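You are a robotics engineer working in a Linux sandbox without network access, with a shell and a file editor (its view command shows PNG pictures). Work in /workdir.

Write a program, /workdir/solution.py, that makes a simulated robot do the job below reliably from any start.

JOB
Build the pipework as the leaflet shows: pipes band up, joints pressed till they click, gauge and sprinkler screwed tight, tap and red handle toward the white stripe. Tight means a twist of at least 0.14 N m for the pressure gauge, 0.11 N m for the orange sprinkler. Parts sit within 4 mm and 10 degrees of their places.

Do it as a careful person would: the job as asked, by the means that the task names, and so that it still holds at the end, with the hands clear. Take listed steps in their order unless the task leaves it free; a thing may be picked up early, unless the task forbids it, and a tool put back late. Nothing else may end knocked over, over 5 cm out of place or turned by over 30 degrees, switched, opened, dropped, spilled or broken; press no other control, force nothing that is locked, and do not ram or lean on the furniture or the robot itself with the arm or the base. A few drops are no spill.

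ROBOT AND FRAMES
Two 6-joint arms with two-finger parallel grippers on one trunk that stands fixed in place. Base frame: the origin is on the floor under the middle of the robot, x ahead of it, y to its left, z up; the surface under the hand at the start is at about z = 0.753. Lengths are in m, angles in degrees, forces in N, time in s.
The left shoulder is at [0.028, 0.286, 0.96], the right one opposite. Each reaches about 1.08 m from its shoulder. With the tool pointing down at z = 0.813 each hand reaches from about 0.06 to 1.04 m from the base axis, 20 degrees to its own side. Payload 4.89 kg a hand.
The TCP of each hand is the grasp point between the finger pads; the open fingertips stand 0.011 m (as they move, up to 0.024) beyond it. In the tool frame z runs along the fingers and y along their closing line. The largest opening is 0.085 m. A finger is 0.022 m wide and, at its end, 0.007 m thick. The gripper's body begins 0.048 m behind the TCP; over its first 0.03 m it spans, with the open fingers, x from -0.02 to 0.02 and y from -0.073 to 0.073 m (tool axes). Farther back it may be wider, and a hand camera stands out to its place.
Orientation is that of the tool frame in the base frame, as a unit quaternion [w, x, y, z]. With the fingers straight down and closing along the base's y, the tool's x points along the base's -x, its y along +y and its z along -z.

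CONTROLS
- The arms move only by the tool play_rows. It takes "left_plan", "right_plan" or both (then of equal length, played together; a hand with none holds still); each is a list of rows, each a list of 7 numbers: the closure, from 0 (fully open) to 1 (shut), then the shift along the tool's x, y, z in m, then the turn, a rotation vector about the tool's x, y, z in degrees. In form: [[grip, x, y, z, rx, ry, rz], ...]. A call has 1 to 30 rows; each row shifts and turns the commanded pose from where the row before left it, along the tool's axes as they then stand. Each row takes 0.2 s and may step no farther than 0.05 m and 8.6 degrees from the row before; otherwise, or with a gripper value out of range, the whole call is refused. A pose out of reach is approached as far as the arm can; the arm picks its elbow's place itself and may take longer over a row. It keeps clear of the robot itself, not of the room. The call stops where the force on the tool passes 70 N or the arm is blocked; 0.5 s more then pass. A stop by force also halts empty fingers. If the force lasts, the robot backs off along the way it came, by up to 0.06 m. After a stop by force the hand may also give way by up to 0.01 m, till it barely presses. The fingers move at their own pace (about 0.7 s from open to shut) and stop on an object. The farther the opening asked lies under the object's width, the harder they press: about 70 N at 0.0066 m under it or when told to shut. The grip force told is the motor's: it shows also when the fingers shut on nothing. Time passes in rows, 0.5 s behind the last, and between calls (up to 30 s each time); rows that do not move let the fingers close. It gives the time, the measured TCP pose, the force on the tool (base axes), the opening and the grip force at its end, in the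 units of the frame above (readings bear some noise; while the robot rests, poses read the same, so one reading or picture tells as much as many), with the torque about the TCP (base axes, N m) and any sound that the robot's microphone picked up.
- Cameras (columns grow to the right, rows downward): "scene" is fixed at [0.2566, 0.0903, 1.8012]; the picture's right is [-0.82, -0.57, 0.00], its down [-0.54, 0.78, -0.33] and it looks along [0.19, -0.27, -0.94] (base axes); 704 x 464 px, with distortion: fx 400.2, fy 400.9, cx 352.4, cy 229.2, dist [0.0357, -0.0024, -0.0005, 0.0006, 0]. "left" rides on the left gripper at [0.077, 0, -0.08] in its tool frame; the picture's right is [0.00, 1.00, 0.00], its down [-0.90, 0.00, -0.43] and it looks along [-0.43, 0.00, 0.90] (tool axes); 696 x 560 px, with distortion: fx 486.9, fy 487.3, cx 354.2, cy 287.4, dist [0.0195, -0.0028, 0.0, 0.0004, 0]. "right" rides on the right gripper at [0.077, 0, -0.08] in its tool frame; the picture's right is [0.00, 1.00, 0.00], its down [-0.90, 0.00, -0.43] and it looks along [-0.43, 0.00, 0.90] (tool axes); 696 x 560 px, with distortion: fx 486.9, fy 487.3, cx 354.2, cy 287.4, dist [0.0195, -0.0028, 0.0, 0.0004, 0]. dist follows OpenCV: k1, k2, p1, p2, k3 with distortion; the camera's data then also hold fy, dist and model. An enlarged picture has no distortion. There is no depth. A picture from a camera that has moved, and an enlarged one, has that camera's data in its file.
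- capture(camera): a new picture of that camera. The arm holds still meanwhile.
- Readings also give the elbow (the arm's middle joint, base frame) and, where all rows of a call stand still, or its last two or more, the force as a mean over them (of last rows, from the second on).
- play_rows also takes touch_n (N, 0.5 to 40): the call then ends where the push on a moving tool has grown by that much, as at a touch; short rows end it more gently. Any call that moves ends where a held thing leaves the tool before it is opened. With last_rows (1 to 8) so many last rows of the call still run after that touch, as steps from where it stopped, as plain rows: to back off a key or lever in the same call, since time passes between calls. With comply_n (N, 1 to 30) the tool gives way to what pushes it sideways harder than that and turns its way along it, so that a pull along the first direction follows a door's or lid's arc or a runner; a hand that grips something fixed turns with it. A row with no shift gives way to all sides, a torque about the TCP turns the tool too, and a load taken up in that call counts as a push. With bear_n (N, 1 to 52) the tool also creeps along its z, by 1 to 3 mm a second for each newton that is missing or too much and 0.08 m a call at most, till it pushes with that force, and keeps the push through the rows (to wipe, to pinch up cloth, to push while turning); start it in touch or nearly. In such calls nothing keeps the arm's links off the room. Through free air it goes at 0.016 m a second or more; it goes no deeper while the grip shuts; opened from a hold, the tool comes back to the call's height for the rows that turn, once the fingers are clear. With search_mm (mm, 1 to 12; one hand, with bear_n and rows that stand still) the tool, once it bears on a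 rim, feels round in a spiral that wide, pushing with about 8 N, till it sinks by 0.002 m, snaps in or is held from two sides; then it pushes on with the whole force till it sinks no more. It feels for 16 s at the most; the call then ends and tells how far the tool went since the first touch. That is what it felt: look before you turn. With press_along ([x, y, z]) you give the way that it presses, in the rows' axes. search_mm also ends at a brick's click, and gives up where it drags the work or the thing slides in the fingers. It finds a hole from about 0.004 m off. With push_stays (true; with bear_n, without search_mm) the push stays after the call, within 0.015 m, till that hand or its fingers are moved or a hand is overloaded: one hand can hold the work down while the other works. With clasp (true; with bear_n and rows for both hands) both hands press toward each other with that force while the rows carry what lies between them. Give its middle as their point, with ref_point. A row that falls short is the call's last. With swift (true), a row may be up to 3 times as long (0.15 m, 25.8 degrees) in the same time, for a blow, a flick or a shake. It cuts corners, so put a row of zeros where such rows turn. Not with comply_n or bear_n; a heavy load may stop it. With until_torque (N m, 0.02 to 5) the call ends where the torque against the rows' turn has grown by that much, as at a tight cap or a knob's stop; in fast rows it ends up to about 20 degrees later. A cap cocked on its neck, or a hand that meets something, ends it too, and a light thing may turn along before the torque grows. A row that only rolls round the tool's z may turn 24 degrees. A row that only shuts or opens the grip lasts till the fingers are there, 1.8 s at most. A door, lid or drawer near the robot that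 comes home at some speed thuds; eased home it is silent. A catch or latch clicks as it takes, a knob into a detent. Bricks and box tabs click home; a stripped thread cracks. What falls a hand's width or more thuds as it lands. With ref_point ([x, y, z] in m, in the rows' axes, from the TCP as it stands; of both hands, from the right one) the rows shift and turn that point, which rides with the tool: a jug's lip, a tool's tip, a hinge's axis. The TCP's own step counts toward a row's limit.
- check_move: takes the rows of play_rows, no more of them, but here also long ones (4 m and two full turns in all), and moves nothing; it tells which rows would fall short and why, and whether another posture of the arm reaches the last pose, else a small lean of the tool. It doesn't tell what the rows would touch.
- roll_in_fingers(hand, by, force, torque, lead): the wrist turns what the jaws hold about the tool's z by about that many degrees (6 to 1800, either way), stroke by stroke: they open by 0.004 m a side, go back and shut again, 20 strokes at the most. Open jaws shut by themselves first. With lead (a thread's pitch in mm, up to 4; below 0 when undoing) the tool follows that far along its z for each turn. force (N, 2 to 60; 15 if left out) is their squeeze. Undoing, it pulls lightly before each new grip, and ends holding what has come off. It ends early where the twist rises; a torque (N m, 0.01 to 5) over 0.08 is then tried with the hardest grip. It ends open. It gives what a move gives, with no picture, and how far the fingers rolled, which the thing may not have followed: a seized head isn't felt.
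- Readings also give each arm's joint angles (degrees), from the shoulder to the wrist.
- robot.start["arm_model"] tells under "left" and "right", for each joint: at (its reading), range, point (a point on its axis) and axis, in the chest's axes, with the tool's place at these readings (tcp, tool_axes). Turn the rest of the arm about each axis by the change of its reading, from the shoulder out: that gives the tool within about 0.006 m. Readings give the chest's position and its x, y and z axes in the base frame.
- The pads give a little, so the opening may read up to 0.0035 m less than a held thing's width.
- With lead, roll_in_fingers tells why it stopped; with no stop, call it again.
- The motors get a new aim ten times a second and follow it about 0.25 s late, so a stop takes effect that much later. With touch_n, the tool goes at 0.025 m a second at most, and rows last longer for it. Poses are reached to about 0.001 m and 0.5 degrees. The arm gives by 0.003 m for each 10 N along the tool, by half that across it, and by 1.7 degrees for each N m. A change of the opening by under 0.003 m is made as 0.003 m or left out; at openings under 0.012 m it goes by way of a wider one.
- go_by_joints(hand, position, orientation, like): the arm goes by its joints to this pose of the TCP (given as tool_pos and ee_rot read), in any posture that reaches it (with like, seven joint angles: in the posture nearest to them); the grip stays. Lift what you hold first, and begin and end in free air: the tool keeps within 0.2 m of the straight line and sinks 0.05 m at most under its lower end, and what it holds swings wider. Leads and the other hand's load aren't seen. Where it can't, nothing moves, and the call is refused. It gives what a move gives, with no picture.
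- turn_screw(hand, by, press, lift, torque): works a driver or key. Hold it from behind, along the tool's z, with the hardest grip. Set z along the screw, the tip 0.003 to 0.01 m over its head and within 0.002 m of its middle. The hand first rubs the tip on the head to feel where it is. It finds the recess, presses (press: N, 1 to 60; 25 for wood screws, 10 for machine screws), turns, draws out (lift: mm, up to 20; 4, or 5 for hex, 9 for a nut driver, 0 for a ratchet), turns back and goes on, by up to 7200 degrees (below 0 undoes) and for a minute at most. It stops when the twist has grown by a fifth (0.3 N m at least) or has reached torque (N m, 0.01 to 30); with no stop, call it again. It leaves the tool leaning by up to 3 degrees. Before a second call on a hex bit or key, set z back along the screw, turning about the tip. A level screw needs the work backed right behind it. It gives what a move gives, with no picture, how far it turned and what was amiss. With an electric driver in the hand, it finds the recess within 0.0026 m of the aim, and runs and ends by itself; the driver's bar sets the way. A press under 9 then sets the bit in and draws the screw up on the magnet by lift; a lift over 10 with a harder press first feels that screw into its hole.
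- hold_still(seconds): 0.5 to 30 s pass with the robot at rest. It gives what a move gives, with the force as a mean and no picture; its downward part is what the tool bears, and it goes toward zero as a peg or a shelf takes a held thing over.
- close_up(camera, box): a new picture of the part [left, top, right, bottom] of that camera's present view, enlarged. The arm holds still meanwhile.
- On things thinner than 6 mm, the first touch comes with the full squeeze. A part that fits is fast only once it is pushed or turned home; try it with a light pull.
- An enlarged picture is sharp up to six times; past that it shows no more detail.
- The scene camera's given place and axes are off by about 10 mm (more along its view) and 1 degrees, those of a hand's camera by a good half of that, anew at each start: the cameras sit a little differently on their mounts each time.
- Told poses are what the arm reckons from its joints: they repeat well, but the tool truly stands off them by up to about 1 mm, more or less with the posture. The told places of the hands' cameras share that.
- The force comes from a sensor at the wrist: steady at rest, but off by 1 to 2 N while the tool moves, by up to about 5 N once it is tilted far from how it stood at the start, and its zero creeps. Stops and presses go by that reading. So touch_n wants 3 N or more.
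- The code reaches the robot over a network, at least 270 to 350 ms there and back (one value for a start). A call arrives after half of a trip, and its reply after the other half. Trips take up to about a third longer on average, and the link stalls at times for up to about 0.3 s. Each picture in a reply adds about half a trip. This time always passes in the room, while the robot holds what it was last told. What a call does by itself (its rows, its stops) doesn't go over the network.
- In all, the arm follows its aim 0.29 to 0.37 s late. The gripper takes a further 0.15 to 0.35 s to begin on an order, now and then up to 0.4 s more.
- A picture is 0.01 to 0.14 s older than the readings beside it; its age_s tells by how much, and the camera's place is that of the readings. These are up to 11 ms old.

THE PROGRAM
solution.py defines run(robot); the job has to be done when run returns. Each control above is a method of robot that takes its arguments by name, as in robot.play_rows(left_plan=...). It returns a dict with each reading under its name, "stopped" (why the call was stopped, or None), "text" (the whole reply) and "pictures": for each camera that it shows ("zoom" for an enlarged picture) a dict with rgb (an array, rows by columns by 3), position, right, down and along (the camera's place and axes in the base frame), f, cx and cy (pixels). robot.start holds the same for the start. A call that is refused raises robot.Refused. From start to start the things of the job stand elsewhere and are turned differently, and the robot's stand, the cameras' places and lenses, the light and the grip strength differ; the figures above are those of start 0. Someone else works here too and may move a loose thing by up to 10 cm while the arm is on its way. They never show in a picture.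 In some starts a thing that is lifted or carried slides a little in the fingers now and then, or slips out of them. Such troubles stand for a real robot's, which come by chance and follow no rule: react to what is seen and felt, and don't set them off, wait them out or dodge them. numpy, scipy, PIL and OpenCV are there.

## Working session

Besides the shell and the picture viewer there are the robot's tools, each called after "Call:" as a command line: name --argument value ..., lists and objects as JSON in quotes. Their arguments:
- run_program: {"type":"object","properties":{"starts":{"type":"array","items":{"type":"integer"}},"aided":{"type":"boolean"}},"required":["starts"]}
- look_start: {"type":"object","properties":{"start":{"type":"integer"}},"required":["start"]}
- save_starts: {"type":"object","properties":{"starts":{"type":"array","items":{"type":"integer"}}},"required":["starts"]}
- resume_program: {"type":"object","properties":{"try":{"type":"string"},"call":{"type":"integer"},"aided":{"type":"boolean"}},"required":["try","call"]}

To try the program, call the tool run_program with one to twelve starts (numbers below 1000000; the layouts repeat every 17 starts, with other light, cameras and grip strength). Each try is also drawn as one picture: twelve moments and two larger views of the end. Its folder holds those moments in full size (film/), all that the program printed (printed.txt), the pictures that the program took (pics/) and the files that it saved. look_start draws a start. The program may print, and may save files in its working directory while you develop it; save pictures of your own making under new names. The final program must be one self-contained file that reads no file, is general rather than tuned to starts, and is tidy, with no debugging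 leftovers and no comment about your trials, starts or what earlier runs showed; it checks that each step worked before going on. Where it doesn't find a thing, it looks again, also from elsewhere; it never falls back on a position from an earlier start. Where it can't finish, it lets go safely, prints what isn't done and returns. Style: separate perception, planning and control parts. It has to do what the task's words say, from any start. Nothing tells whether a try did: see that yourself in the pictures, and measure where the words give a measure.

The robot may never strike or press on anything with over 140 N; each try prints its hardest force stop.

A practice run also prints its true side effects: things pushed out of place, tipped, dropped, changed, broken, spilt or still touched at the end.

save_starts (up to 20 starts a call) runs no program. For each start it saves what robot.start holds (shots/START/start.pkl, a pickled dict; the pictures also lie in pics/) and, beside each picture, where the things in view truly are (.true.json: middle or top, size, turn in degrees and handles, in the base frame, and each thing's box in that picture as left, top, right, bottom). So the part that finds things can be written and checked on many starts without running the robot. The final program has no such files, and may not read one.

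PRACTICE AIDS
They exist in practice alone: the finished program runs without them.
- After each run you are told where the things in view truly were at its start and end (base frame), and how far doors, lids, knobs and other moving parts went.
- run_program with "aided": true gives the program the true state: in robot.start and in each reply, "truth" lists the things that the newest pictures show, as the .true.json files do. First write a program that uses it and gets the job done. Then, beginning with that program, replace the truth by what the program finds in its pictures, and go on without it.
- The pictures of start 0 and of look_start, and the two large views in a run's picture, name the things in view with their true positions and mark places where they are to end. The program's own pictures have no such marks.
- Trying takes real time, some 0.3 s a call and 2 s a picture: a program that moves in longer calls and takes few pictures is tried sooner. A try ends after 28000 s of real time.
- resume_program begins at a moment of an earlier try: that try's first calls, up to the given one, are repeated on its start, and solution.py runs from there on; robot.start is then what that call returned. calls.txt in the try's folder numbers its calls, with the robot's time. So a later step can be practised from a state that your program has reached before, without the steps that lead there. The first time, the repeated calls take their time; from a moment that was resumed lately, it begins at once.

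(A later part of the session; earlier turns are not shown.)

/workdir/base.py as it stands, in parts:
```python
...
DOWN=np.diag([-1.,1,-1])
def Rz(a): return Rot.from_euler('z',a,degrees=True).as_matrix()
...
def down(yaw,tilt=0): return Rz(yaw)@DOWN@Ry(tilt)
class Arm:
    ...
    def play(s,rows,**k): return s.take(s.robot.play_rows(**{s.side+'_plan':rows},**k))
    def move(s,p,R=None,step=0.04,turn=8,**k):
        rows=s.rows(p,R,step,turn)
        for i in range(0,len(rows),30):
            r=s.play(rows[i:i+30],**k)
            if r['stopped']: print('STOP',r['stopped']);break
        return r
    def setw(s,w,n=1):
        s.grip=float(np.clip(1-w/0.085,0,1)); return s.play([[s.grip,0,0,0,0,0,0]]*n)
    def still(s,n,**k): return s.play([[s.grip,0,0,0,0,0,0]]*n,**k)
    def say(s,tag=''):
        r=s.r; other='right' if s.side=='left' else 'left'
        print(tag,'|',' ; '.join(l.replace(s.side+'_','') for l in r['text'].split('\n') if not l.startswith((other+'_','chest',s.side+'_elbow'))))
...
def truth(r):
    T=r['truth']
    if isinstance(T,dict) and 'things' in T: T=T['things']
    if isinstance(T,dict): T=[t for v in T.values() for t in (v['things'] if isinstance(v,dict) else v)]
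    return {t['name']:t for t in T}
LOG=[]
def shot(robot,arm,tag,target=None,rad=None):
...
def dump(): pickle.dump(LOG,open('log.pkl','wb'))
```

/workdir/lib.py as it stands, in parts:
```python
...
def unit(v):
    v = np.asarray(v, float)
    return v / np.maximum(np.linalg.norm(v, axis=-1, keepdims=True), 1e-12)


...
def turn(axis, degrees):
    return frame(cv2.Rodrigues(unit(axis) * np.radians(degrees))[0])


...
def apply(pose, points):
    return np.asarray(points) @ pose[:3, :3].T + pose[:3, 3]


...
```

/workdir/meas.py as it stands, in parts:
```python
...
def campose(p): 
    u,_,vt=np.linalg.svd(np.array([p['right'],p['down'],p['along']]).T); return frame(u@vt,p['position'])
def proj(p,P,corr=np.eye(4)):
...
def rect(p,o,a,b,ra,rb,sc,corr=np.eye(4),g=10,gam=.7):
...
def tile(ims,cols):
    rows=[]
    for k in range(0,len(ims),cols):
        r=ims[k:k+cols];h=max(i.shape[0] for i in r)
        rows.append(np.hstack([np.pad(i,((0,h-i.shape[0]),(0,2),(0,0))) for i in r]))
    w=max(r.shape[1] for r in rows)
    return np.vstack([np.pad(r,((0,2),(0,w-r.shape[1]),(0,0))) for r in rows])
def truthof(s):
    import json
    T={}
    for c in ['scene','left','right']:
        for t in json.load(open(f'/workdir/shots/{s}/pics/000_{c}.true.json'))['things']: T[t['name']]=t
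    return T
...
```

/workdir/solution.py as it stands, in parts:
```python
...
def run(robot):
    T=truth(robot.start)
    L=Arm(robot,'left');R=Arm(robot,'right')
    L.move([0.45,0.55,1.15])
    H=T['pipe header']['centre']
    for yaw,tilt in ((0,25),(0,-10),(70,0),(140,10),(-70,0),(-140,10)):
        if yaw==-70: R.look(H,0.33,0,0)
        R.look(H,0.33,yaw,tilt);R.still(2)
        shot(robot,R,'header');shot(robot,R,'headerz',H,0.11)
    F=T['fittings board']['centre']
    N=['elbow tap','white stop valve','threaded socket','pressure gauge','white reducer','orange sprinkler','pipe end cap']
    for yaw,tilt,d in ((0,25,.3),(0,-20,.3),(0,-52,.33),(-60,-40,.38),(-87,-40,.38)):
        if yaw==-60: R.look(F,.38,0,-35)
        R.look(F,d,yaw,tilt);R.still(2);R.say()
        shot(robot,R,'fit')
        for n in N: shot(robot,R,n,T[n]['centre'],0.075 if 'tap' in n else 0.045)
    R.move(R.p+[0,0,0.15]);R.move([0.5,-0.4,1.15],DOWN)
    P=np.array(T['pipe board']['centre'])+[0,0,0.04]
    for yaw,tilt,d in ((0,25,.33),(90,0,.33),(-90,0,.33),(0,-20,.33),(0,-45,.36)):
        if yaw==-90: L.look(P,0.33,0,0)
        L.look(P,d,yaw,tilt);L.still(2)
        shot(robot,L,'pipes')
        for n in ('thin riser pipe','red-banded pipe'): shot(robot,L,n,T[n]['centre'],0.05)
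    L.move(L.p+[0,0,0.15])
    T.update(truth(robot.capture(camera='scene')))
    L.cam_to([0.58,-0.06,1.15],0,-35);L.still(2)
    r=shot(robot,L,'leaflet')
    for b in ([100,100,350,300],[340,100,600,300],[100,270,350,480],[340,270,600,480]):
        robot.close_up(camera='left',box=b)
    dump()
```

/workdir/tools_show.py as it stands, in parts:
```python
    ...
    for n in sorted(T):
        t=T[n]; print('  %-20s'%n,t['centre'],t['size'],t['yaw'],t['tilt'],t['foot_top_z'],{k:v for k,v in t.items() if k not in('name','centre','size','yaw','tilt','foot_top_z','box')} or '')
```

View /workdir/v/a.jpg

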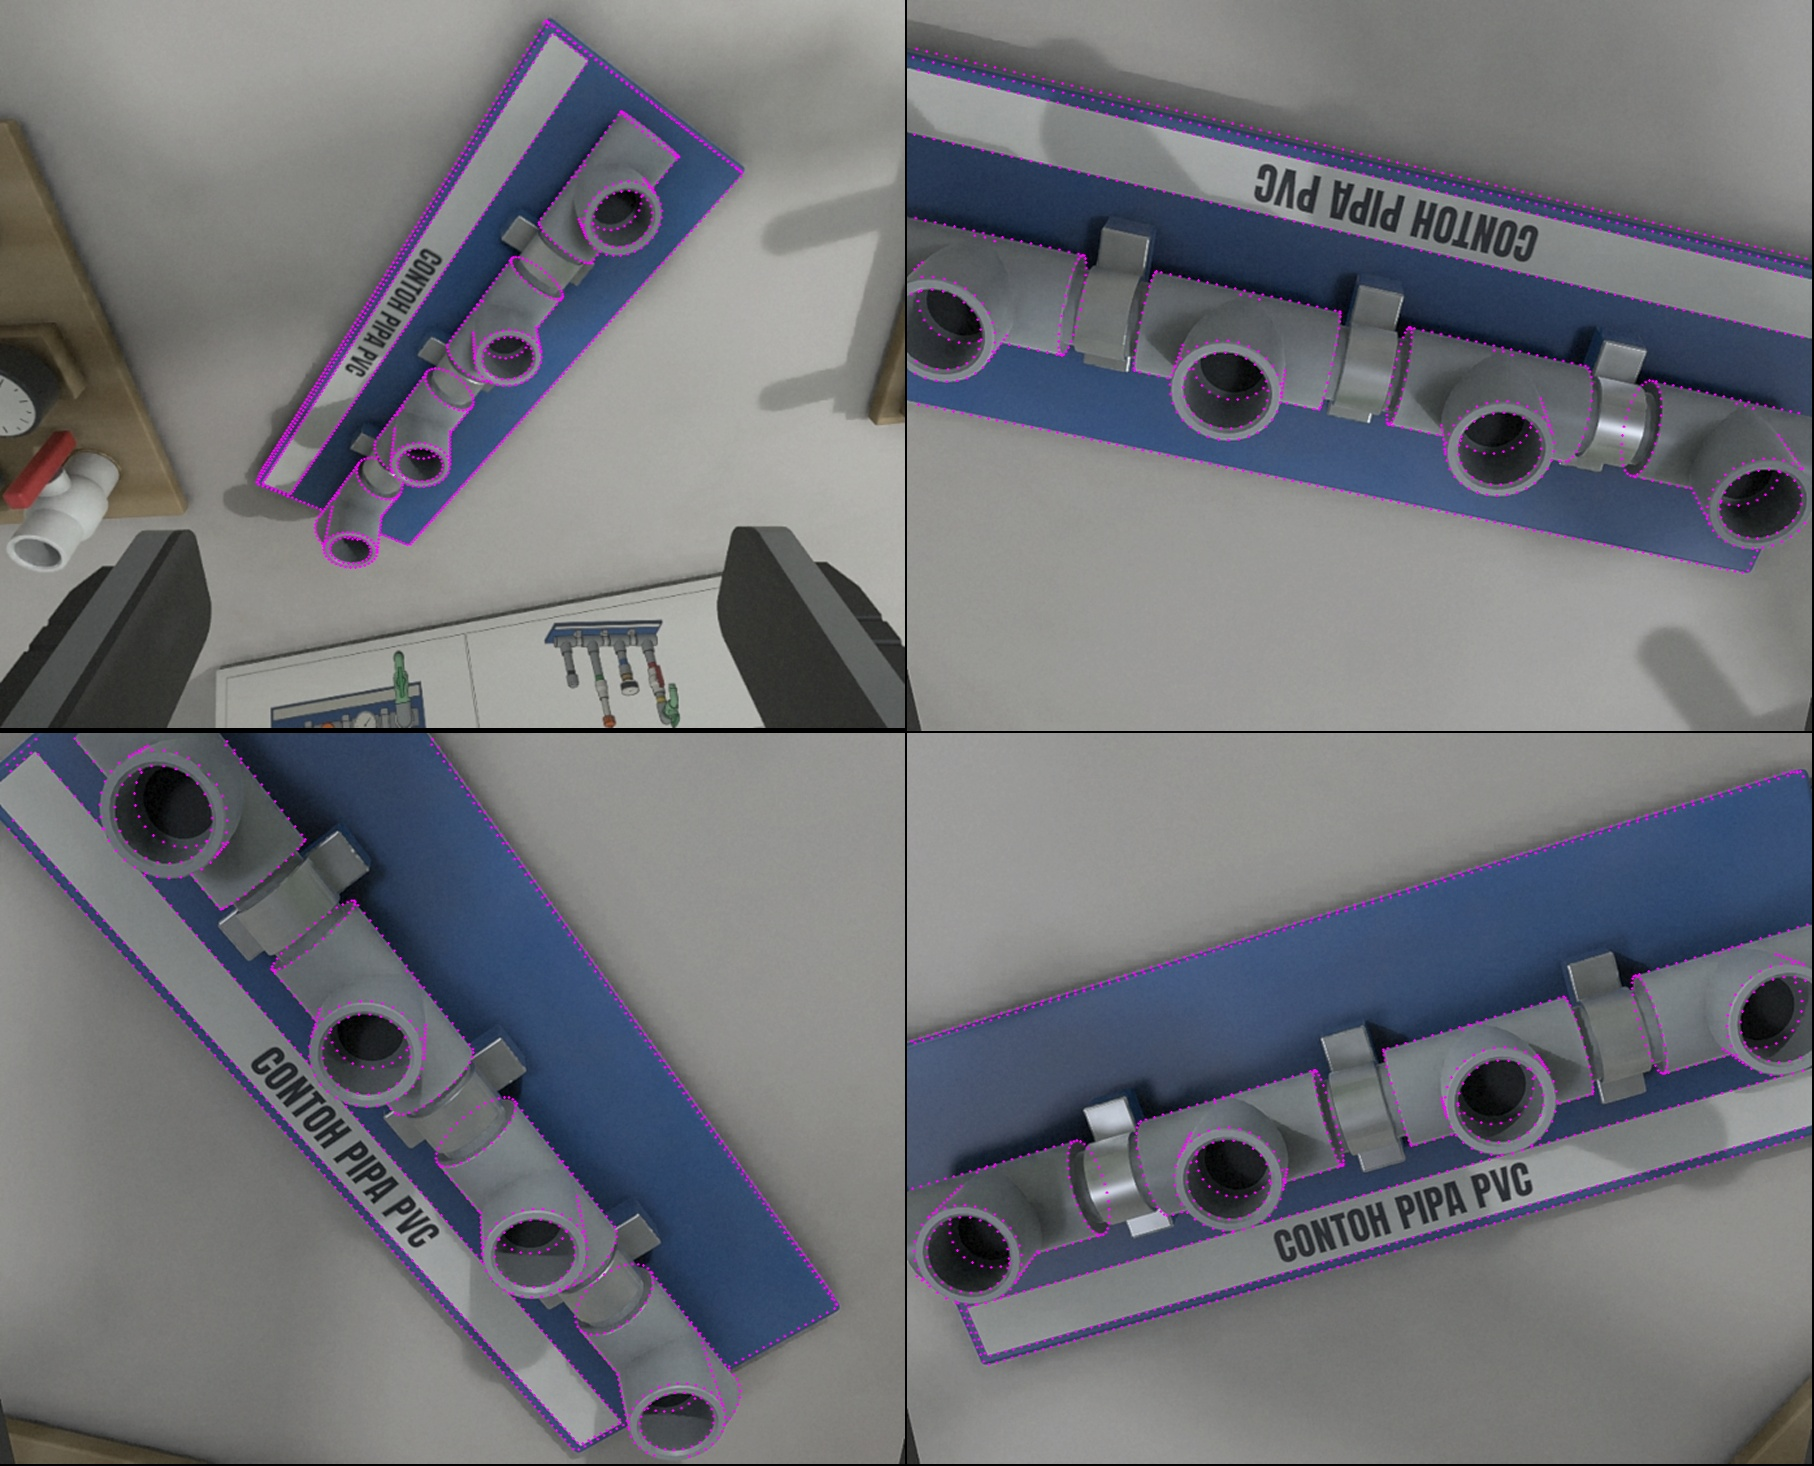

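```bash
cd /workdir && python3 - <<'E'
from meas import *
L=pickle.load(open('runs/004_start6/log.pkl','rb'));T=truthof(6);C=pickle.load(open('cal6r.pkl','rb'))
# places on boards
for b,N in (('fittings board',['elbow tap','white stop valve','pressure gauge','pipe end cap']),('pipe board',['red-banded pipe','black-banded pipe','yellow-banded pipe','blue-banded pipe','thin riser pipe','green-banded pipe'])):
  for n in N:
    A=[]
    for s in [0,1,2,4,5,6,7,8,9,10,11,12,13,14,15,16,20]:
        U=truthof(s)
        if n in U and b in U: A.append(np.r_[apply(turn(Z,-U[b]['yaw']),np.subtract(U[n]['centre'],U[b]['centre']))[:2],np.subtract(U[n]['foot_top_z'],U[b]['foot_top_z'][0])])
    print(n,np.round(np.mean(A,0)*1000,1),np.round(np.std(A,0)*1000,1))
def side(i,n,ra,rb,sc,a=None,o=None):
    t=T[n];p=L[i]['pic']
    if o is None: o=np.array(t['centre']);o[2]=t['foot_top_z'][0]
    if a is None: a=unit(np.cross(o-p['position'],Z))
    return rect(p,o,a,Z,ra,rb,sc,C,g=5 if sc>7 else 10)
ay=-turn(Z,-87)[:3,1]
ims=[side(31,'threaded socket',(-20,20),(-5,45),9),side(34,'orange sprinkler',(-20,20),(-5,45),9),side(35,'pipe end cap',(-20,20),(-5,45),9),side(32,'pressure gauge',(-30,30),(-5,45),9),
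 side(45,'elbow tap',(-70,70),(-20,90),5,ay),side(46,'white stop valve',(-32,32),(-5,70),7.3,ay),side(33,'white reducer',(-30,30),(-5,45),7.5,-turn(Z,127)[:3,1])]
cv2.imwrite('v/a.jpg',tile(ims,4))
E
```

```text
elbow tap [ 65.   35.8  23.3 106.4] [0.4 0.5 0.5 0.5]
white stop valve [-69.8  65.4  13.   75. ] [0.4 0.6 0.  0. ]
pressure gauge [-70.1  -5.   11.5  50.5] [0.5 0.5 0.5 0.5]
pipe end cap [-70.2 -79.9  11.   37. ] [0.7 0.5 0.  0. ]
red-banded pipe [ 70. -50.  11.  91.] [0.5 0.5 0.  0. ]
black-banded pipe [-1.00e-01 -5.01e+01  1.10e+01  1.06e+02] [0.4 0.4 0.  0. ]
yellow-banded pipe [-69.9 -50.3  11.   71. ] [0.3 0.5 0.  0. ]
blue-banded pipe [69.9 50.  11.  81. ] [0.5 0.5 0.  0. ]
thin riser pipe [-0.  49.9 11.  86. ] [0.4 0.3 0.  0. ]
green-banded pipe [-70.1  50.   11.  121. ] [0.5 0.5 0.  0. ]
```

View /workdir/v/a.jpg

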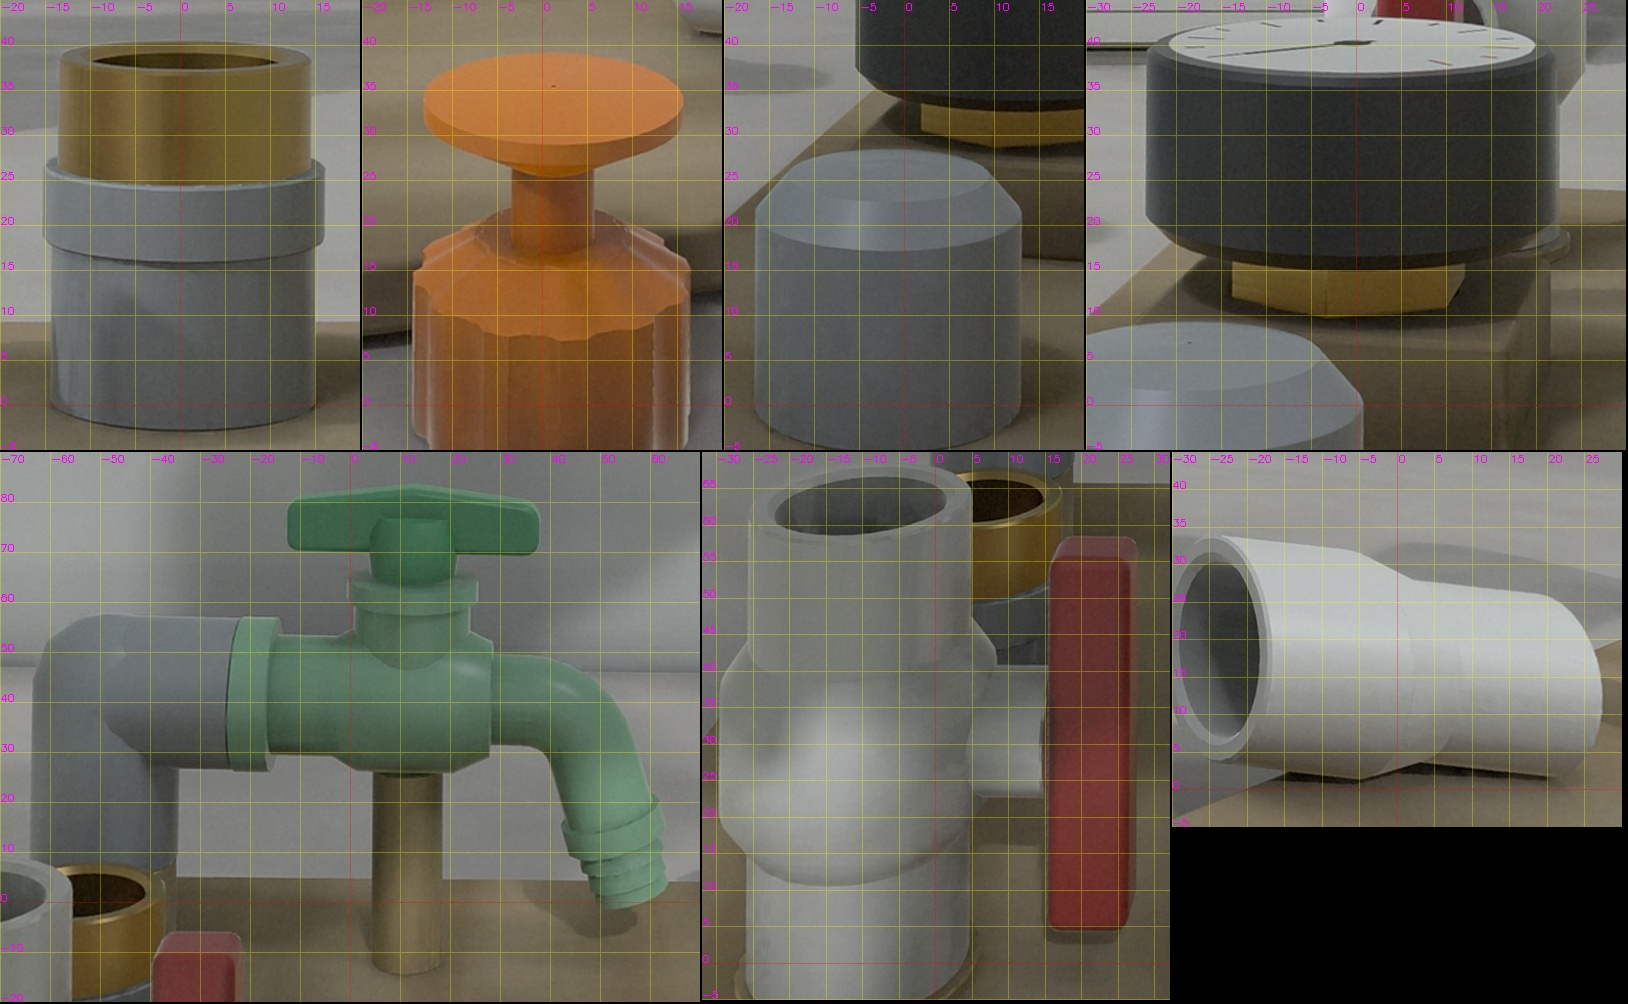

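```bash
cd /workdir; cat base.py > solution.py; cat >> solution.py <<'E'
def run(robot):
    L=Arm(robot,'left');R=Arm(robot,'right')
    sc=robot.start['pictures']['scene']
    p=np.array([0.5,0.25,0.97]);d=p+[0,0,0.05]-sc['position'];d/=np.linalg.norm(d)
    yaw=np.degrees(np.arctan2(d[1],d[0]));el=np.degrees(np.arcsin(-d[2]))
    def z(tag,c,rad):
        q=np.array([sc['right'],sc['down'],sc['along']])@(c-sc['position']);u=sc['cx']+sc['f']*q[0]/q[2];v=sc['cy']+sc['f']*q[1]/q[2];h=sc['f']*rad/q[2]
        r=robot.close_up(camera='scene',box=[int(u-h),max(0,int(v-h)),int(u+h),int(v+h)])
        LOG.append(dict(tag=tag,p=L.p,R=L.R,w=L.w,pic=r['pictures']['zoom']))
    R0=down(yaw,el)
    L.move(p,R0);L.move(p,R0)
    for w in (0.085,0.06,0.045,0.03,0.015,0):
        L.setw(w,3);L.say();z('front',p+[0,0,0.05],0.1);shot(robot,L,'own')
    L.setw(0.03,3)
    L.move(p,R0@Rz(90));L.move(p,R0@Rz(90));z('side',p+[0,0,0.05],0.1);z('side',p+[0,0,0.12],0.19)
    dump()
E
```

```text
(no output)
```

Call:
run_program --starts '[1]' --aided true

```text
start 1: the program ran to its end; ended at 28 s after 25 calls; force stops 0; side effects: none; picture: runs/006_start1/film.png
truly, at the start (base frame, m): pipe header middle [0.665, 0.102, 0.778], turned -87.0 degrees; red-banded pipe middle [0.491, 0.332, 0.798], turned -91.0 degrees; white stop valve middle [0.792, -0.094, 0.791], turned -75.0 degrees; yellow-banded pipe middle [0.493, 0.472, 0.788], turned -91.0 degrees; elbow tap middle [0.798, -0.232, 0.811], turned -75.0 degrees; blue-banded pipe middle [0.591, 0.33, 0.793], turned -91.0 degrees; threaded socket middle [0.763, -0.185, 0.773], turned 180.0 degrees; pressure gauge middle [0.724, -0.112, 0.778], turned -75.0 degrees; green-banded pipe middle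 [0.593, 0.47, 0.813], turned -91.0 degrees; white reducer middle [0.716, -0.277, 0.771], turned 25.0 degrees; thin riser pipe middle [0.592, 0.4, 0.795], turned -91.0 degrees; orange sprinkler middle [0.614, -0.236, 0.762], turned 100.0 degrees; black-banded pipe middle [0.492, 0.402, 0.805], turned -91.0 degrees; pipe end cap middle [0.652, -0.131, 0.771], turned -75.0 degrees; pipe board middle [0.542, 0.401, 0.76], turned -91.0 degrees; fittings board middle [0.747, -0.179, 0.772], turned -75.0 degrees
truly, at the end (base frame, m): pipe header middle [0.665, 0.102, 0.778], turned -87.0 degrees; red-banded pipe middle [0.491, 0.332, 0.798], turned -91.0 degrees; white stop valve middle [0.792, -0.094, 0.791], turned -75.0 degrees; yellow-banded pipe middle [0.493, 0.472, 0.788], turned -91.0 degrees; elbow tap middle [0.798, -0.232, 0.811], turned -75.0 degrees; blue-banded pipe middle [0.591, 0.33, 0.793], turned -91.0 degrees; threaded socket middle [0.763, -0.185, 0.773], turned 180.0 degrees; pressure gauge middle [0.724, -0.112, 0.778], turned -75.0 degrees; green-banded pipe middle [0.593, 0.47, 0.813], turned -91.0 degrees; white reducer middle [0.716, -0.277, 0.771], turned 25.0 degrees; thin riser pipe middle [0.592, 0.4, 0.795], turned -91.0 degrees; orange sprinkler middle [0.614, -0.236, 0.762], turned 100.0 degrees; black-banded pipe middle [0.492, 0.402, 0.805], turned -91.0 degrees; pipe end cap middle [0.652, -0.131, 0.771], turned -75.0 degrees; pipe board middle [0.542, 0.401, 0.76], turned -91.0 degrees; fittings board middle [0.747, -0.179, 0.772], turned -75.0 degrees
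 | t: 4.5 ; tool_pos: [0.4998, 0.25, 0.9702] ; ee_rot: [-0.121, 0.31, 0.942, 0.04] ; force: [-0.7, 0.4, -0.9] ; mean force: [-0.78, 0.27, -0.61] ; wrist_torque: [-0.06, -0.07, 0.0] ; width: 0.0853 ; finger_force: 0.0 ; joint angles: [8.3, 7.6, 0.0, 105.7, 100.2, 96.9, -27.4] ; left joints allow a turn about the tool's z of: [140.0, -200.0]
 | t: 7.6 ; tool_pos: [0.5006, 0.2492, 0.9701] ; ee_rot: [-0.121, 0.31, 0.942, 0.04] ; force: [-1.6, 0.3, -0.8] ; mean force: [-1.52, 0.16, -0.47] ; wrist_torque: [-0.04, -0.19, -0.01] ; width: 0.0605 ; finger_force: 0.0 ; joint angles: [8.3, 7.7, 0.0, 105.5, 100.2, 96.8, -27.3] ; left joints allow a turn about the tool's z of: [140.0, -200.0]
 | t: 10.5 ; tool_pos: [0.5006, 0.2492, 0.9701] ; ee_rot: [-0.121, 0.31, 0.942, 0.04] ; force: [-1.7, 0.2, -0.5] ; mean force: [-1.71, 0.15, -0.4] ; wrist_torque: [-0.04, -0.21, -0.02] ; width: 0.0454 ; finger_force: 0.0 ; joint angles: [8.3, 7.7, 0.0, 105.5, 100.2, 96.8, -27.3] ; left joints allow a turn about the tool's z of: [140.0, -200.0]
 | t: 13.6 ; tool_pos: [0.5006, 0.2492, 0.9701] ; ee_rot: [-0.121, 0.31, 0.942, 0.04] ; force: [-1.8, 0.2, -0.3] ; mean force: [-1.75, 0.12, -0.39] ; wrist_torque: [-0.04, -0.24, -0.02] ; width: 0.0302 ; finger_force: 0.1 ; joint angles: [8.3, 7.7, 0.0, 105.5, 100.2, 96.8, -27.3] ; left joints allow a turn about the tool's z of: [140.0, -200.0]
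 | t: 16.4 ; tool_pos: [0.5006, 0.2492, 0.9701] ; ee_rot: [-0.121, 0.31, 0.942, 0.04] ; force: [-2.0, 0.4, -0.2] ; mean force: [-1.73, 0.11, -0.34] ; wrist_torque: [-0.07, -0.26, -0.02] ; width: 0.0151 ; finger_force: 0.1 ; joint angles: [8.3, 7.7, 0.0, 105.5, 100.2, 96.8, -27.3] ; left joints allow a turn about the tool's z of: [140.0, -200.0]
 | t: 19.5 ; tool_pos: [0.5006, 0.2492, 0.9701] ; ee_rot: [-0.121, 0.31, 0.942, 0.04] ; force: [-2.0, 0.2, -0.1] ; mean force: [-1.72, 0.08, -0.34] ; wrist_torque: [-0.04, -0.27, -0.02] ; width: 0.0 ; finger_force: 50.6 ; joint angles: [8.3, 7.7, 0.0, 105.5, 100.2, 96.8, -27.3] ; left joints allow a turn about the tool's z of: [140.0, -200.0]
```

```bash
cd /workdir && python3 - <<'E'
from meas import *
import glob
L=pickle.load(open(sorted(glob.glob('runs/*_start1/log.pkl'))[-1],'rb'))
ims=[]
for l in L:
    print(l['tag'],l['w'])
    R=l['R']
    if l['tag']=='front' and not 0.01<l['w']<0.02: ims.append(rect(l['pic'],l['p'],-R[:,1],-R[:,2],(-90,90),(-45,130),3.2,gam=.5))
l=L[-1];R=l['R'];ims.append(rect(l['pic'],l['p'],R[:,0],-R[:,2],(-70,125),(-45,150),2.9,gam=.5))
cv2.imwrite('v/a.jpg',tile(ims,3))
E
```

```text
front 0.0853
own 0.0853
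front 0.0605
own 0.0605
front 0.0454
own 0.0454
front 0.0302
own 0.0302
front 0.0151
own 0.0151
front 0.0
own 0.0
side 0.0299
side 0.0299
```

View /workdir/v/a.jpg

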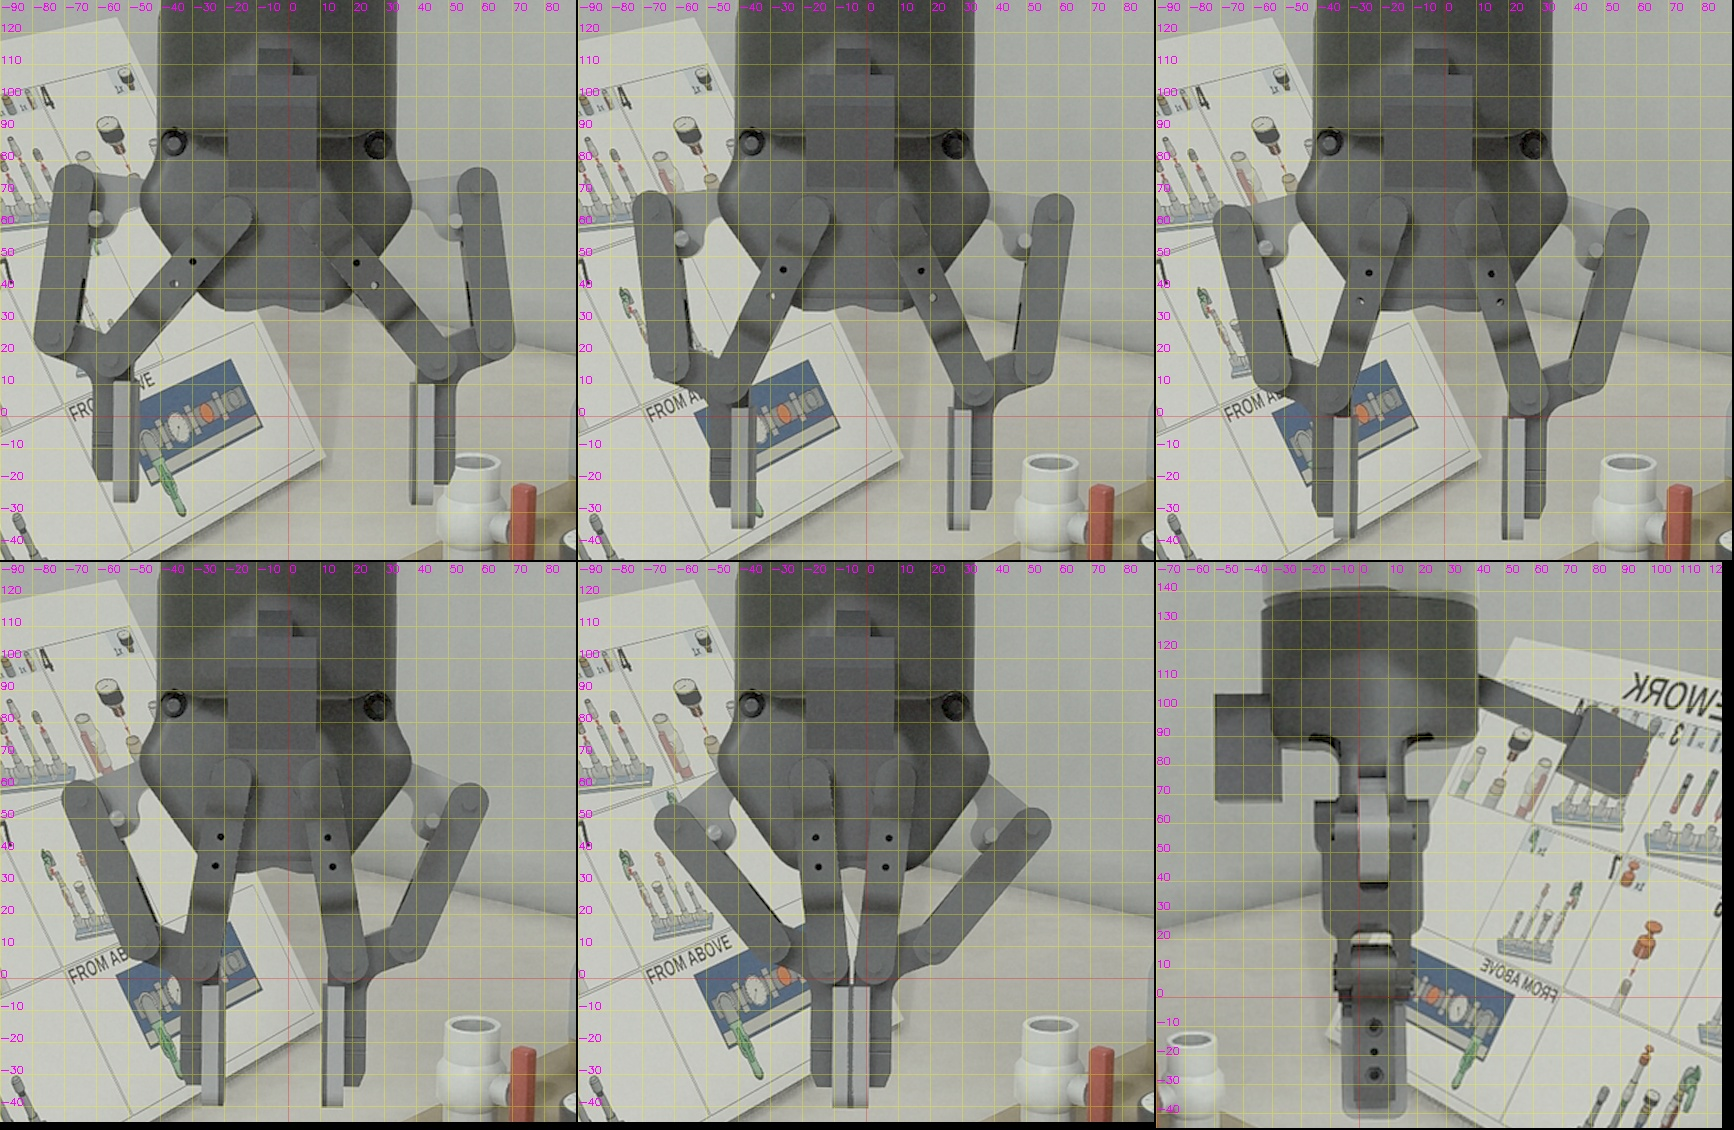

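```bash
cd /workdir
cat >> base.py <<'E'
def tip(w): return (np.sqrt(57**2-(w*500-4.5)**2)-32.2)/1000
def brief(a,tag):
    r=a.r;skip=('t:','chest','left_','right_','left joints','right joints')
    s=a.side
    print('%-10s t=%.1f p=%s f=%s tq=%s w=%.4f ff=%.0f'%(tag,r['t'],np.round(a.p*1000,1),r.get(s+'_mean force',a.f),r[s+'_wrist_torque'],a.w,a.ff),'STOP:%s'%r['stopped'] if r['stopped'] else '',[l for l in r['text'].split('\n') if not l.startswith(skip)] or '',{k:v for k,v in r.items() if k.startswith(s+'_') and k[len(s)+1:] not in ('tool_pos','ee_rot','force','mean force','wrist_torque','width','finger_force','joint angles','elbow')} or '')
def tr(robot,n,cam='scene'):
    t=truth(robot.capture(camera=cam)).get(n);print('   TRUE',n,t and (t['centre'],t['yaw'],t['tilt'],t['foot_top_z']));return t
E
cat base.py > solution.py; cat >> solution.py <<'E'
def run(robot):
    T=truth(robot.start)
    L=Arm(robot,'left');R=Arm(robot,'right')
    R.move([0.5,-0.4,1.1])
    H=T['pipe header'];hy=H['yaw'];z0=H['foot_top_z'][0]
    O=[np.r_[H['centre'][:2],0]+Rz(hy)@[x,0,0] for x in (-.114,-.038,.038,.114)]
    for k,(n,mode) in enumerate((('red',0),('blue',1),('green',2),('black',3))):
        n+='-banded pipe';t=T[n];ln=t['size'][2]
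        p=np.r_[t['centre'][:2],t['foot_top_z'][1]-0.002]
        L.grip=0.5
        L.move(p+[0,0,0.1],down(t['yaw']));L.move(p,down(t['yaw']));brief(L,'at')
        L.setw(0);brief(L,'shut')
        L.move(p+[0,0,0.13]);brief(L,'lift')
        q=O[k]+[0,0,z0+0.063+ln-0.002]
        if mode==3: q+=[0.003,0,0]
        L.move(q+[0,0,0.11],down(hy-180));L.move(q+[0,0,0.005],down(hy-180));brief(L,'over');print('   want',q);tr(robot,n)
        if mode==0:
            for i in range(14):
                L.play([[1,0,0,0.001,0,0,0]]*3+[[1,0,0,0,0,0,0]]*2);brief(L,'step')
                if L.f[2]>55: break
        elif mode==1:
            L.play([[1,0,0,0.002,0,0,0]]*15,touch_n=5);brief(L,'touch')
            L.still(10,bear_n=20);brief(L,'bear20')
            L.still(10,bear_n=50);brief(L,'bear50')
        else:
            L.still(10,bear_n=50,search_mm=4);brief(L,'search')
        L.still(2);brief(L,'rest')
        L.setw(0.04);brief(L,'open');tr(robot,n)
        L.move(L.p+[0,0,0.1]);brief(L,'up')
    tr(robot,'pipe header')
    L.move([0.45,0.45,1.1],DOWN)
    print('.'*1800)
E
```

```text
(no output)
```

Call:
run_program --starts '[2]' --aided true

```text
start 2: the program ran to its end; ended at 143 s after 66 calls; force stops 0; side effects: none; picture: runs/007_start2/film.png
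truly, at the start (base frame, m): pipe header middle [0.482, 0.054, 0.787], turned 78.0 degrees; red-banded pipe middle [0.455, 0.28, 0.807], turned -65.0 degrees; white stop valve middle [0.611, -0.171, 0.8], turned -82.0 degrees; yellow-banded pipe middle [0.394, 0.407, 0.797], turned -65.0 degrees; elbow tap middle [0.6, -0.308, 0.821], turned -82.0 degrees; blue-banded pipe middle [0.545, 0.323, 0.802], turned -65.0 degrees; threaded socket middle [0.63, -0.239, 0.786], turned -82.0 degrees; pressure gauge middle [0.541, -0.18, 0.787], turned -82.0 degrees; green-banded pipe middle [0.485, 0.45, 0.822], turned -65.0 degrees; white reducer middle [0.496, -0.244, 0.78], turned 165.0 degrees; thin riser pipe middle [0.515, 0.386, 0.804], turned -65.0 degrees; orange sprinkler middle [0.501, -0.349, 0.785], turned 157.0 degrees; black-banded pipe middle [0.424, 0.343, 0.814], turned -65.0 degrees; pipe end cap middle [0.467, -0.19, 0.78], turned -82.0 degrees; pipe board middle [0.47, 0.365, 0.769], turned -65.0 degrees; fittings board middle [0.555, -0.249, 0.781], turned -82.0 degrees
truly, at the end (base frame, m): pipe header middle [0.482, 0.054, 0.787], turned 78.0 degrees; red-banded pipe middle [0.457, -0.056, 0.841], turned -102.0 degrees; white stop valve middle [0.611, -0.171, 0.8], turned -82.0 degrees; yellow-banded pipe middle [0.394, 0.407, 0.797], turned -65.0 degrees; elbow tap middle [0.6, -0.308, 0.821], turned -82.0 degrees; blue-banded pipe middle [0.474, 0.018, 0.836], turned -102.0 degrees; threaded socket middle [0.63, -0.239, 0.786], turned -82.0 degrees; pressure gauge middle [0.541, -0.18, 0.787], turned -82.0 degrees; green-banded pipe middle [0.49, 0.091, 0.857], turned -100.0 degrees; white reducer middle [0.496, -0.244, 0.78], turned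 165.0 degrees; thin riser pipe middle [0.515, 0.386, 0.804], turned -65.0 degrees; orange sprinkler middle [0.501, -0.349, 0.785], turned 157.0 degrees; black-banded pipe middle [0.506, 0.164, 0.848], turned -102.0 degrees; pipe end cap middle [0.467, -0.19, 0.78], turned -82.0 degrees; pipe board middle [0.47, 0.365, 0.769], turned -65.0 degrees; fittings board middle [0.555, -0.249, 0.781], turned -82.0 degrees
e is now the measured one ['the left tool went since the first touch: [-0.0021, -0.0005, -0.018]', 'heard: snap', 'stopped in row 10 (left hand): it sank and bears again, or is held from two sides; the commanded pose is now the measured one'] 
rest       t=134.6 p=[506.7 164.3 893.5] f=[-5.25, 0.89, 1.58] tq=[-0.01, -0.14, 0.01] w=0.0213 ff=83   
open       t=136.6 p=[506.6 164.3 893.5] f=[-0.41, -0.33, 0.03] tq=[0.06, -0.03, 0.0] w=0.0400 ff=0   
   TRUE black-banded pipe ([0.506, 0.164, 0.848], -102.0, 0, [0.801, 0.896])
up         t=138.9 p=[507.9 164.4 994.7] f=[-0.2 -0.4 -0.5] tq=[0.06, -0.02, -0.01] w=0.0400 ff=0   
   TRUE pipe header ([0.482, 0.054, 0.787], 78.0, 0, [0.756, 0.819])
...................................................................................................................................................................................................................................................................................................................................................................................................................................................................................................................................................................................................................................................................................................................................................................................................................................................................................................................................................................................................................................................................................................................................................................................................................................................................................................................................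.....................................................................................................................................................................................................................................................................................................................................................................................................................................................................................................................................
```

```bash
cd /workdir; d=$(ls -d runs/* | tail -1); echo $d; grep -v '^\.\.\.' $d/printed.txt; tail -1 $d/calls.txt
```

```text
runs/007_start2
at         t=6.9 p=[454.9 280.3 845.3] f=[-0.4 -0.2  0.4] tq=[0.02, -0.05, 0.01] w=0.0428 ff=0   
shut       t=8.8 p=[455.1 280.3 845.2] f=[0.09, -0.33, 0.19] tq=[0.02, 0.03, 0.0] w=0.0213 ff=84   
lift       t=10.5 p=[454.4 280.1 975.5] f=[ 0.2 -0.3 -0.5] tq=[0.05, 0.01, 0.01] w=0.0213 ff=84   
over       t=14.8 p=[459.2 -56.4 902.3] f=[ 0.  -0.1  0. ] tq=[0.02, 0.01, 0.0] w=0.0213 ff=84   
   want [ 0.45829807 -0.05750883  0.897     ]
   TRUE red-banded pipe ([0.459, -0.056, 0.864], -101.0, 0, [0.824, 0.904])
step       t=17.3 p=[459.1 -56.4 899. ] f=[0.1, -0.14, 0.04] tq=[0.02, 0.06, 0.0] w=0.0213 ff=84   
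step       t=19.2 p=[459.  -56.3 896.1] f=[-0.3, 0.1, 0.37] tq=[0.06, 0.06, 0.02] w=0.0213 ff=84   
step       t=21.2 p=[458.8 -56.2 895.9] f=[-1.42, 1.14, 7.07] tq=[0.05, 0.06, 0.01] w=0.0213 ff=84   
step       t=23.1 p=[458.7 -56.2 895.8] f=[-2.56, 2.2, 13.62] tq=[0.11, 0.1, 0.02] w=0.0213 ff=83   
step       t=25.1 p=[458.5 -56.1 895.4] f=[-4.22, 3.5, 19.81] tq=[0.14, 0.18, 0.01] w=0.0213 ff=84   
step       t=27.0 p=[458.4 -56.  883.3] f=[-2.74, 1.21, 8.33] tq=[0.1, 0.17, 0.0] w=0.0213 ff=83   
step       t=29.0 p=[458.8 -56.1 881.6] f=[-3.54, 0.48, 1.57] tq=[0.09, 0.25, 0.03] w=0.0213 ff=84   
step       t=30.9 p=[458.7 -56.  880.2] f=[-4.1, 0.89, 5.15] tq=[0.09, 0.28, 0.03] w=0.0213 ff=84   
step       t=32.9 p=[458.7 -56.1 880.2] f=[-5.28, 1.97, 11.93] tq=[0.16, 0.37, 0.01] w=0.0213 ff=83   
step       t=34.8 p=[458.7 -56.1 880.1] f=[-6.41, 3.14, 18.68] tq=[0.2, 0.46, 0.01] w=0.0213 ff=84   
step       t=36.8 p=[458.5 -56.1 880. ] f=[-5.33, 3.81, 25.07] tq=[0.25, 0.43, 0.01] w=0.0213 ff=83   
step       t=38.7 p=[458.8 -56.2 880. ] f=[-8.66, 5.42, 31.92] tq=[0.32, 0.55, 0.0] w=0.0213 ff=84   
step       t=40.7 p=[458.1 -56.5 879. ] f=[-11.01, 6.89, 37.27] tq=[0.3, 0.46, 0.0] w=0.0213 ff=84  ['heard: snap'] 
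step       t=42.7 p=[458.1 -56.4 879. ] f=[-10.81, 7.67, 43.57] tq=[0.34, 0.51, -0.05] w=0.0213 ff=84   
rest       t=44.0 p=[458.1 -56.4 879. ] f=[-10.84, 7.61, 43.59] tq=[0.34, 0.58, -0.06] w=0.0213 ff=83   
open       t=46.4 p=[457.8 -56.1 879. ] f=[-0.29, 0.05, -0.13] tq=[0.03, 0.01, 0.01] w=0.0395 ff=0   
   TRUE red-banded pipe ([0.458, -0.056, 0.841], -101.0, 0, [0.801, 0.881])
up         t=48.4 p=[458.9 -55.7 959.9] f=[-0.1  0.  -0.6] tq=[0.01, -0.01, 0.01] w=0.0395 ff=0   
at         t=52.9 p=[545.6 322.8 834.6] f=[0.  0.1 0.2] tq=[-0.02, 0.02, 0.01] w=0.0428 ff=0   
shut       t=54.8 p=[545.6 322.8 834.9] f=[0.08, 0.12, 0.01] tq=[-0.04, 0.0, 0.01] w=0.0213 ff=84   
lift       t=56.6 p=[544.5 323.2 964.6] f=[ 0.4  0.3 -0.8] tq=[-0.03, 0.06, 0.0] w=0.0213 ff=84   
over       t=60.6 p=[474.4  17.8 892.1] f=[ 0.1  0.  -0.4] tq=[0.01, 0.02, 0.0] w=0.0213 ff=84   
   want [0.47409936 0.01683039 0.887     ]
   TRUE blue-banded pipe ([0.474, 0.018, 0.858], -102.0, 0, [0.823, 0.893])
touch      t=63.4 p=[474.2  17.4 884.5] f=[ 0.3 -0.2  0.2] tq=[0.04, 0.06, 0.0] w=0.0213 ff=84 STOP:stopped in row 6 (left hand): the force on the tool changed by as much as was asked; the commanded pose now lies on the row's line, as far along as the tool got ["stopped in row 6 (left hand): the force on the tool changed by as much as was asked; the commanded pose now lies on the row's line, as far along as the tool got"] 
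bear20     t=66.3 p=[474.   17.1 869.1] f=[-4.93, -0.42, 14.39] tq=[0.17, 0.13, 0.02] w=0.0213 ff=84  ['heard: snap'] 
bear50     t=69.2 p=[474.   17.1 869.1] f=[-11.07, 3.76, 46.55] tq=[0.29, 0.47, -0.1] w=0.0216 ff=84   
rest       t=70.6 p=[474.   17.1 869. ] f=[-10.24, 4.13, 50.64] tq=[0.3, 0.44, -0.09] w=0.0216 ff=84   
open       t=73.0 p=[473.9  17.1 869. ] f=[-0.09, -0.26, 0.38] tq=[0.06, 0.02, 0.01] w=0.0395 ff=0   
   TRUE blue-banded pipe ([0.474, 0.018, 0.836], -102.0, 0, [0.801, 0.871])
up         t=75.1 p=[474.7  17.9 948.6] f=[ 0.1  0.1 -0.4] tq=[0.01, 0.01, -0.01] w=0.0400 ff=0   
at         t=79.8 p=[485.5 449.2 876.1] f=[-0.2 -0.5  0.1] tq=[0.07, -0.03, 0.0] w=0.0428 ff=0   
shut       t=81.5 p=[485.5 449.5 875.8] f=[0.08, -0.33, 0.28] tq=[0.09, 0.03, 0.0] w=0.0213 ff=84   
lift       t=83.2 p=[ 484.9  450.7 1004.7] f=[ 0.4 -0.2 -0.8] tq=[0.06, 0.06, 0.0] w=0.0213 ff=84   
over       t=87.6 p=[490.1  92.  932.8] f=[ 0.1  0.1 -0.2] tq=[-0.01, 0.02, 0.0] w=0.0213 ff=84   
   want [0.48990064 0.09116961 0.927     ]
   TRUE green-banded pipe ([0.49, 0.092, 0.878], -102.0, 1, [0.823, 0.933])
search     t=107.1 p=[490.1  88.3 910.8] f=[0.2, -0.45, 7.26] tq=[0.65, 0.04, 0.01] w=0.0213 ff=84  ['the left tool went since the first touch: [-0.0003, -0.0035, -0.0001]'] 
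rest       t=108.5 p=[490.1  88.2 910.8] f=[0.33, 6.38, 8.19] tq=[0.57, 0.03, 0.0] w=0.0213 ff=84   
open       t=110.4 p=[490.   88.1 911. ] f=[0.11, -0.14, 0.16] tq=[0.05, 0.03, 0.01] w=0.0400 ff=0   
   TRUE green-banded pipe ([0.49, 0.091, 0.857], -100.0, 0, [0.802, 0.912])
up         t=112.5 p=[ 489.3   87.7 1007.7] f=[ 0.3 -0.4 -0.4] tq=[0.04, 0.05, 0.01] w=0.0400 ff=0   
at         t=116.6 p=[424.2 343.1 859.7] f=[ 0.3 -0.3  0.1] tq=[0.05, 0.06, 0.0] w=0.0428 ff=0   
shut       t=119.3 p=[424.  343.2 859.7] f=[0.22, -0.35, 0.23] tq=[0.04, 0.04, 0.0] w=0.0213 ff=84   
lift       t=121.1 p=[424.  343.1 989.9] f=[ 0.5 -0.3 -0.9] tq=[0.04, 0.08, -0.01] w=0.0213 ff=84   
over       t=124.7 p=[509.  164.8 917.8] f=[ 0.  -0.4 -0.2] tq=[0.07, 0.01, 0.0] w=0.0213 ff=84   
   want [0.50870193 0.16550883 0.912     ]
   TRUE black-banded pipe ([0.509, 0.165, 0.872], -102.0, 0, [0.825, 0.92])
search     t=133.3 p=[506.7 164.3 893.5] f=[-0.47, -0.18, 9.35] tq=[-0.05, -0.13, 0.01] w=0.0213 ff=84 STOP:stopped in row 10 (left hand): it sank and bears again, or is held from two sides; the commanded pose is now the measured one ['the left tool went since the first touch: [-0.0021, -0.0005, -0.018]', 'heard: snap', 'stopped in row 10 (left hand): it sank and bears again, or is held from two sides; the commanded pose is now the measured one'] 
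rest       t=134.6 p=[506.7 164.3 893.5] f=[-5.25, 0.89, 1.58] tq=[-0.01, -0.14, 0.01] w=0.0213 ff=83   
open       t=136.6 p=[506.6 164.3 893.5] f=[-0.41, -0.33, 0.03] tq=[0.06, -0.03, 0.0] w=0.0400 ff=0   
   TRUE black-banded pipe ([0.506, 0.164, 0.848], -102.0, 0, [0.801, 0.896])
up         t=138.9 p=[507.9 164.4 994.7] f=[-0.2 -0.4 -0.5] tq=[0.06, -0.02, -0.01] w=0.0400 ff=0   
   TRUE pipe header ([0.482, 0.054, 0.787], 78.0, 0, [0.756, 0.819])
66 143.1 s play_rows
```

```bash
cd /workdir
cat >> base.py <<'E'
def go(a,p,R=None):
    a.move(p,R);a.still(1);a.move(p,R)
def press(a,tag):
    a.play([[1,0,0,0.002,0,0,0]]*15,touch_n=5);a.r['stopped']=None;a.r['text']='';brief(a,tag+' touch')
    a.still(12,bear_n=50);brief(a,'bear50')
    a.play([[1,0,0,-a.f[2]/2300,0,0,0]]+[[1,0,0,0,0,0,0]]*2);brief(a,'unload')
E
cat base.py > solution.py; cat >> solution.py <<'E'
def run(robot):
    T=truth(robot.capture(camera='scene'))
    R=Arm(robot,'right')
    H=T['pipe header'];hy=H['yaw'];z0=H['foot_top_z'][0];fy=T['fittings board']['yaw']
    for n,on,off,gz,w in (('white stop valve','red',0.0095,0.045,0.05),('threaded socket','blue',0,0.016,0.045),('pipe end cap','black',0,0.004,0.045)):
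        t=T[n];b=T[on+'-banded pipe']
        p=np.r_[t['centre'][:2],t['foot_top_z'][0]+gz+0.024]+Rz(fy)@[0,off,0]
        R.grip=1-w/0.085
        R.move(p+[0,0,0.15],down(fy+90));go(R,p,down(fy+90))
        R.setw(0);brief(R,'shut')
        R.move(p+[0,0,0.02],step=0.005);brief(R,'lift')
        R.move(p+[0,0,0.2]);tr(robot,n,'right')
        q=np.r_[b['centre'][:2],b['foot_top_z'][1]+gz+0.024]
        yaw=hy+90 if 'valve' in n else hy
        if 'valve' in n: yaw-=360;R.move(p+[0,0,0.2],down(-90))
        R.move(q+[0,0,0.08],down(yaw));go(R,q+[0,0,0.005],down(yaw));brief(R,'over');print('   want',q);tr(robot,n,'right')
        press(R,n)
        R.setw(w);tr(robot,n)
        R.move(R.p+[0,0,0.1])
        if 'valve' in n: R.move(R.p,down(-90))
    n='pressure gauge';t=T[n];b=tr(robot,'threaded socket')
    p=np.r_[t['centre'][:2],t['foot_top_z'][0]+0.018+0.022]
    R.grip=1-0.06/0.085
    R.move(p+[0,0,0.2],down(fy+90));go(R,p,down(fy+90));R.setw(0);brief(R,'shut')
    R.move(p+[0,0,0.02],step=0.005);R.move(p+[0,0,0.22]);tr(robot,n,'right')
    q=np.r_[b['centre'][:2],b['foot_top_z'][1]+0.04]
    R.move(q+[0,0,0.08],down(hy));go(R,q+[0,0,0.005],down(hy));brief(R,'over');print('   want',q);tr(robot,n,'right')
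E
```

```text
(no output)
```

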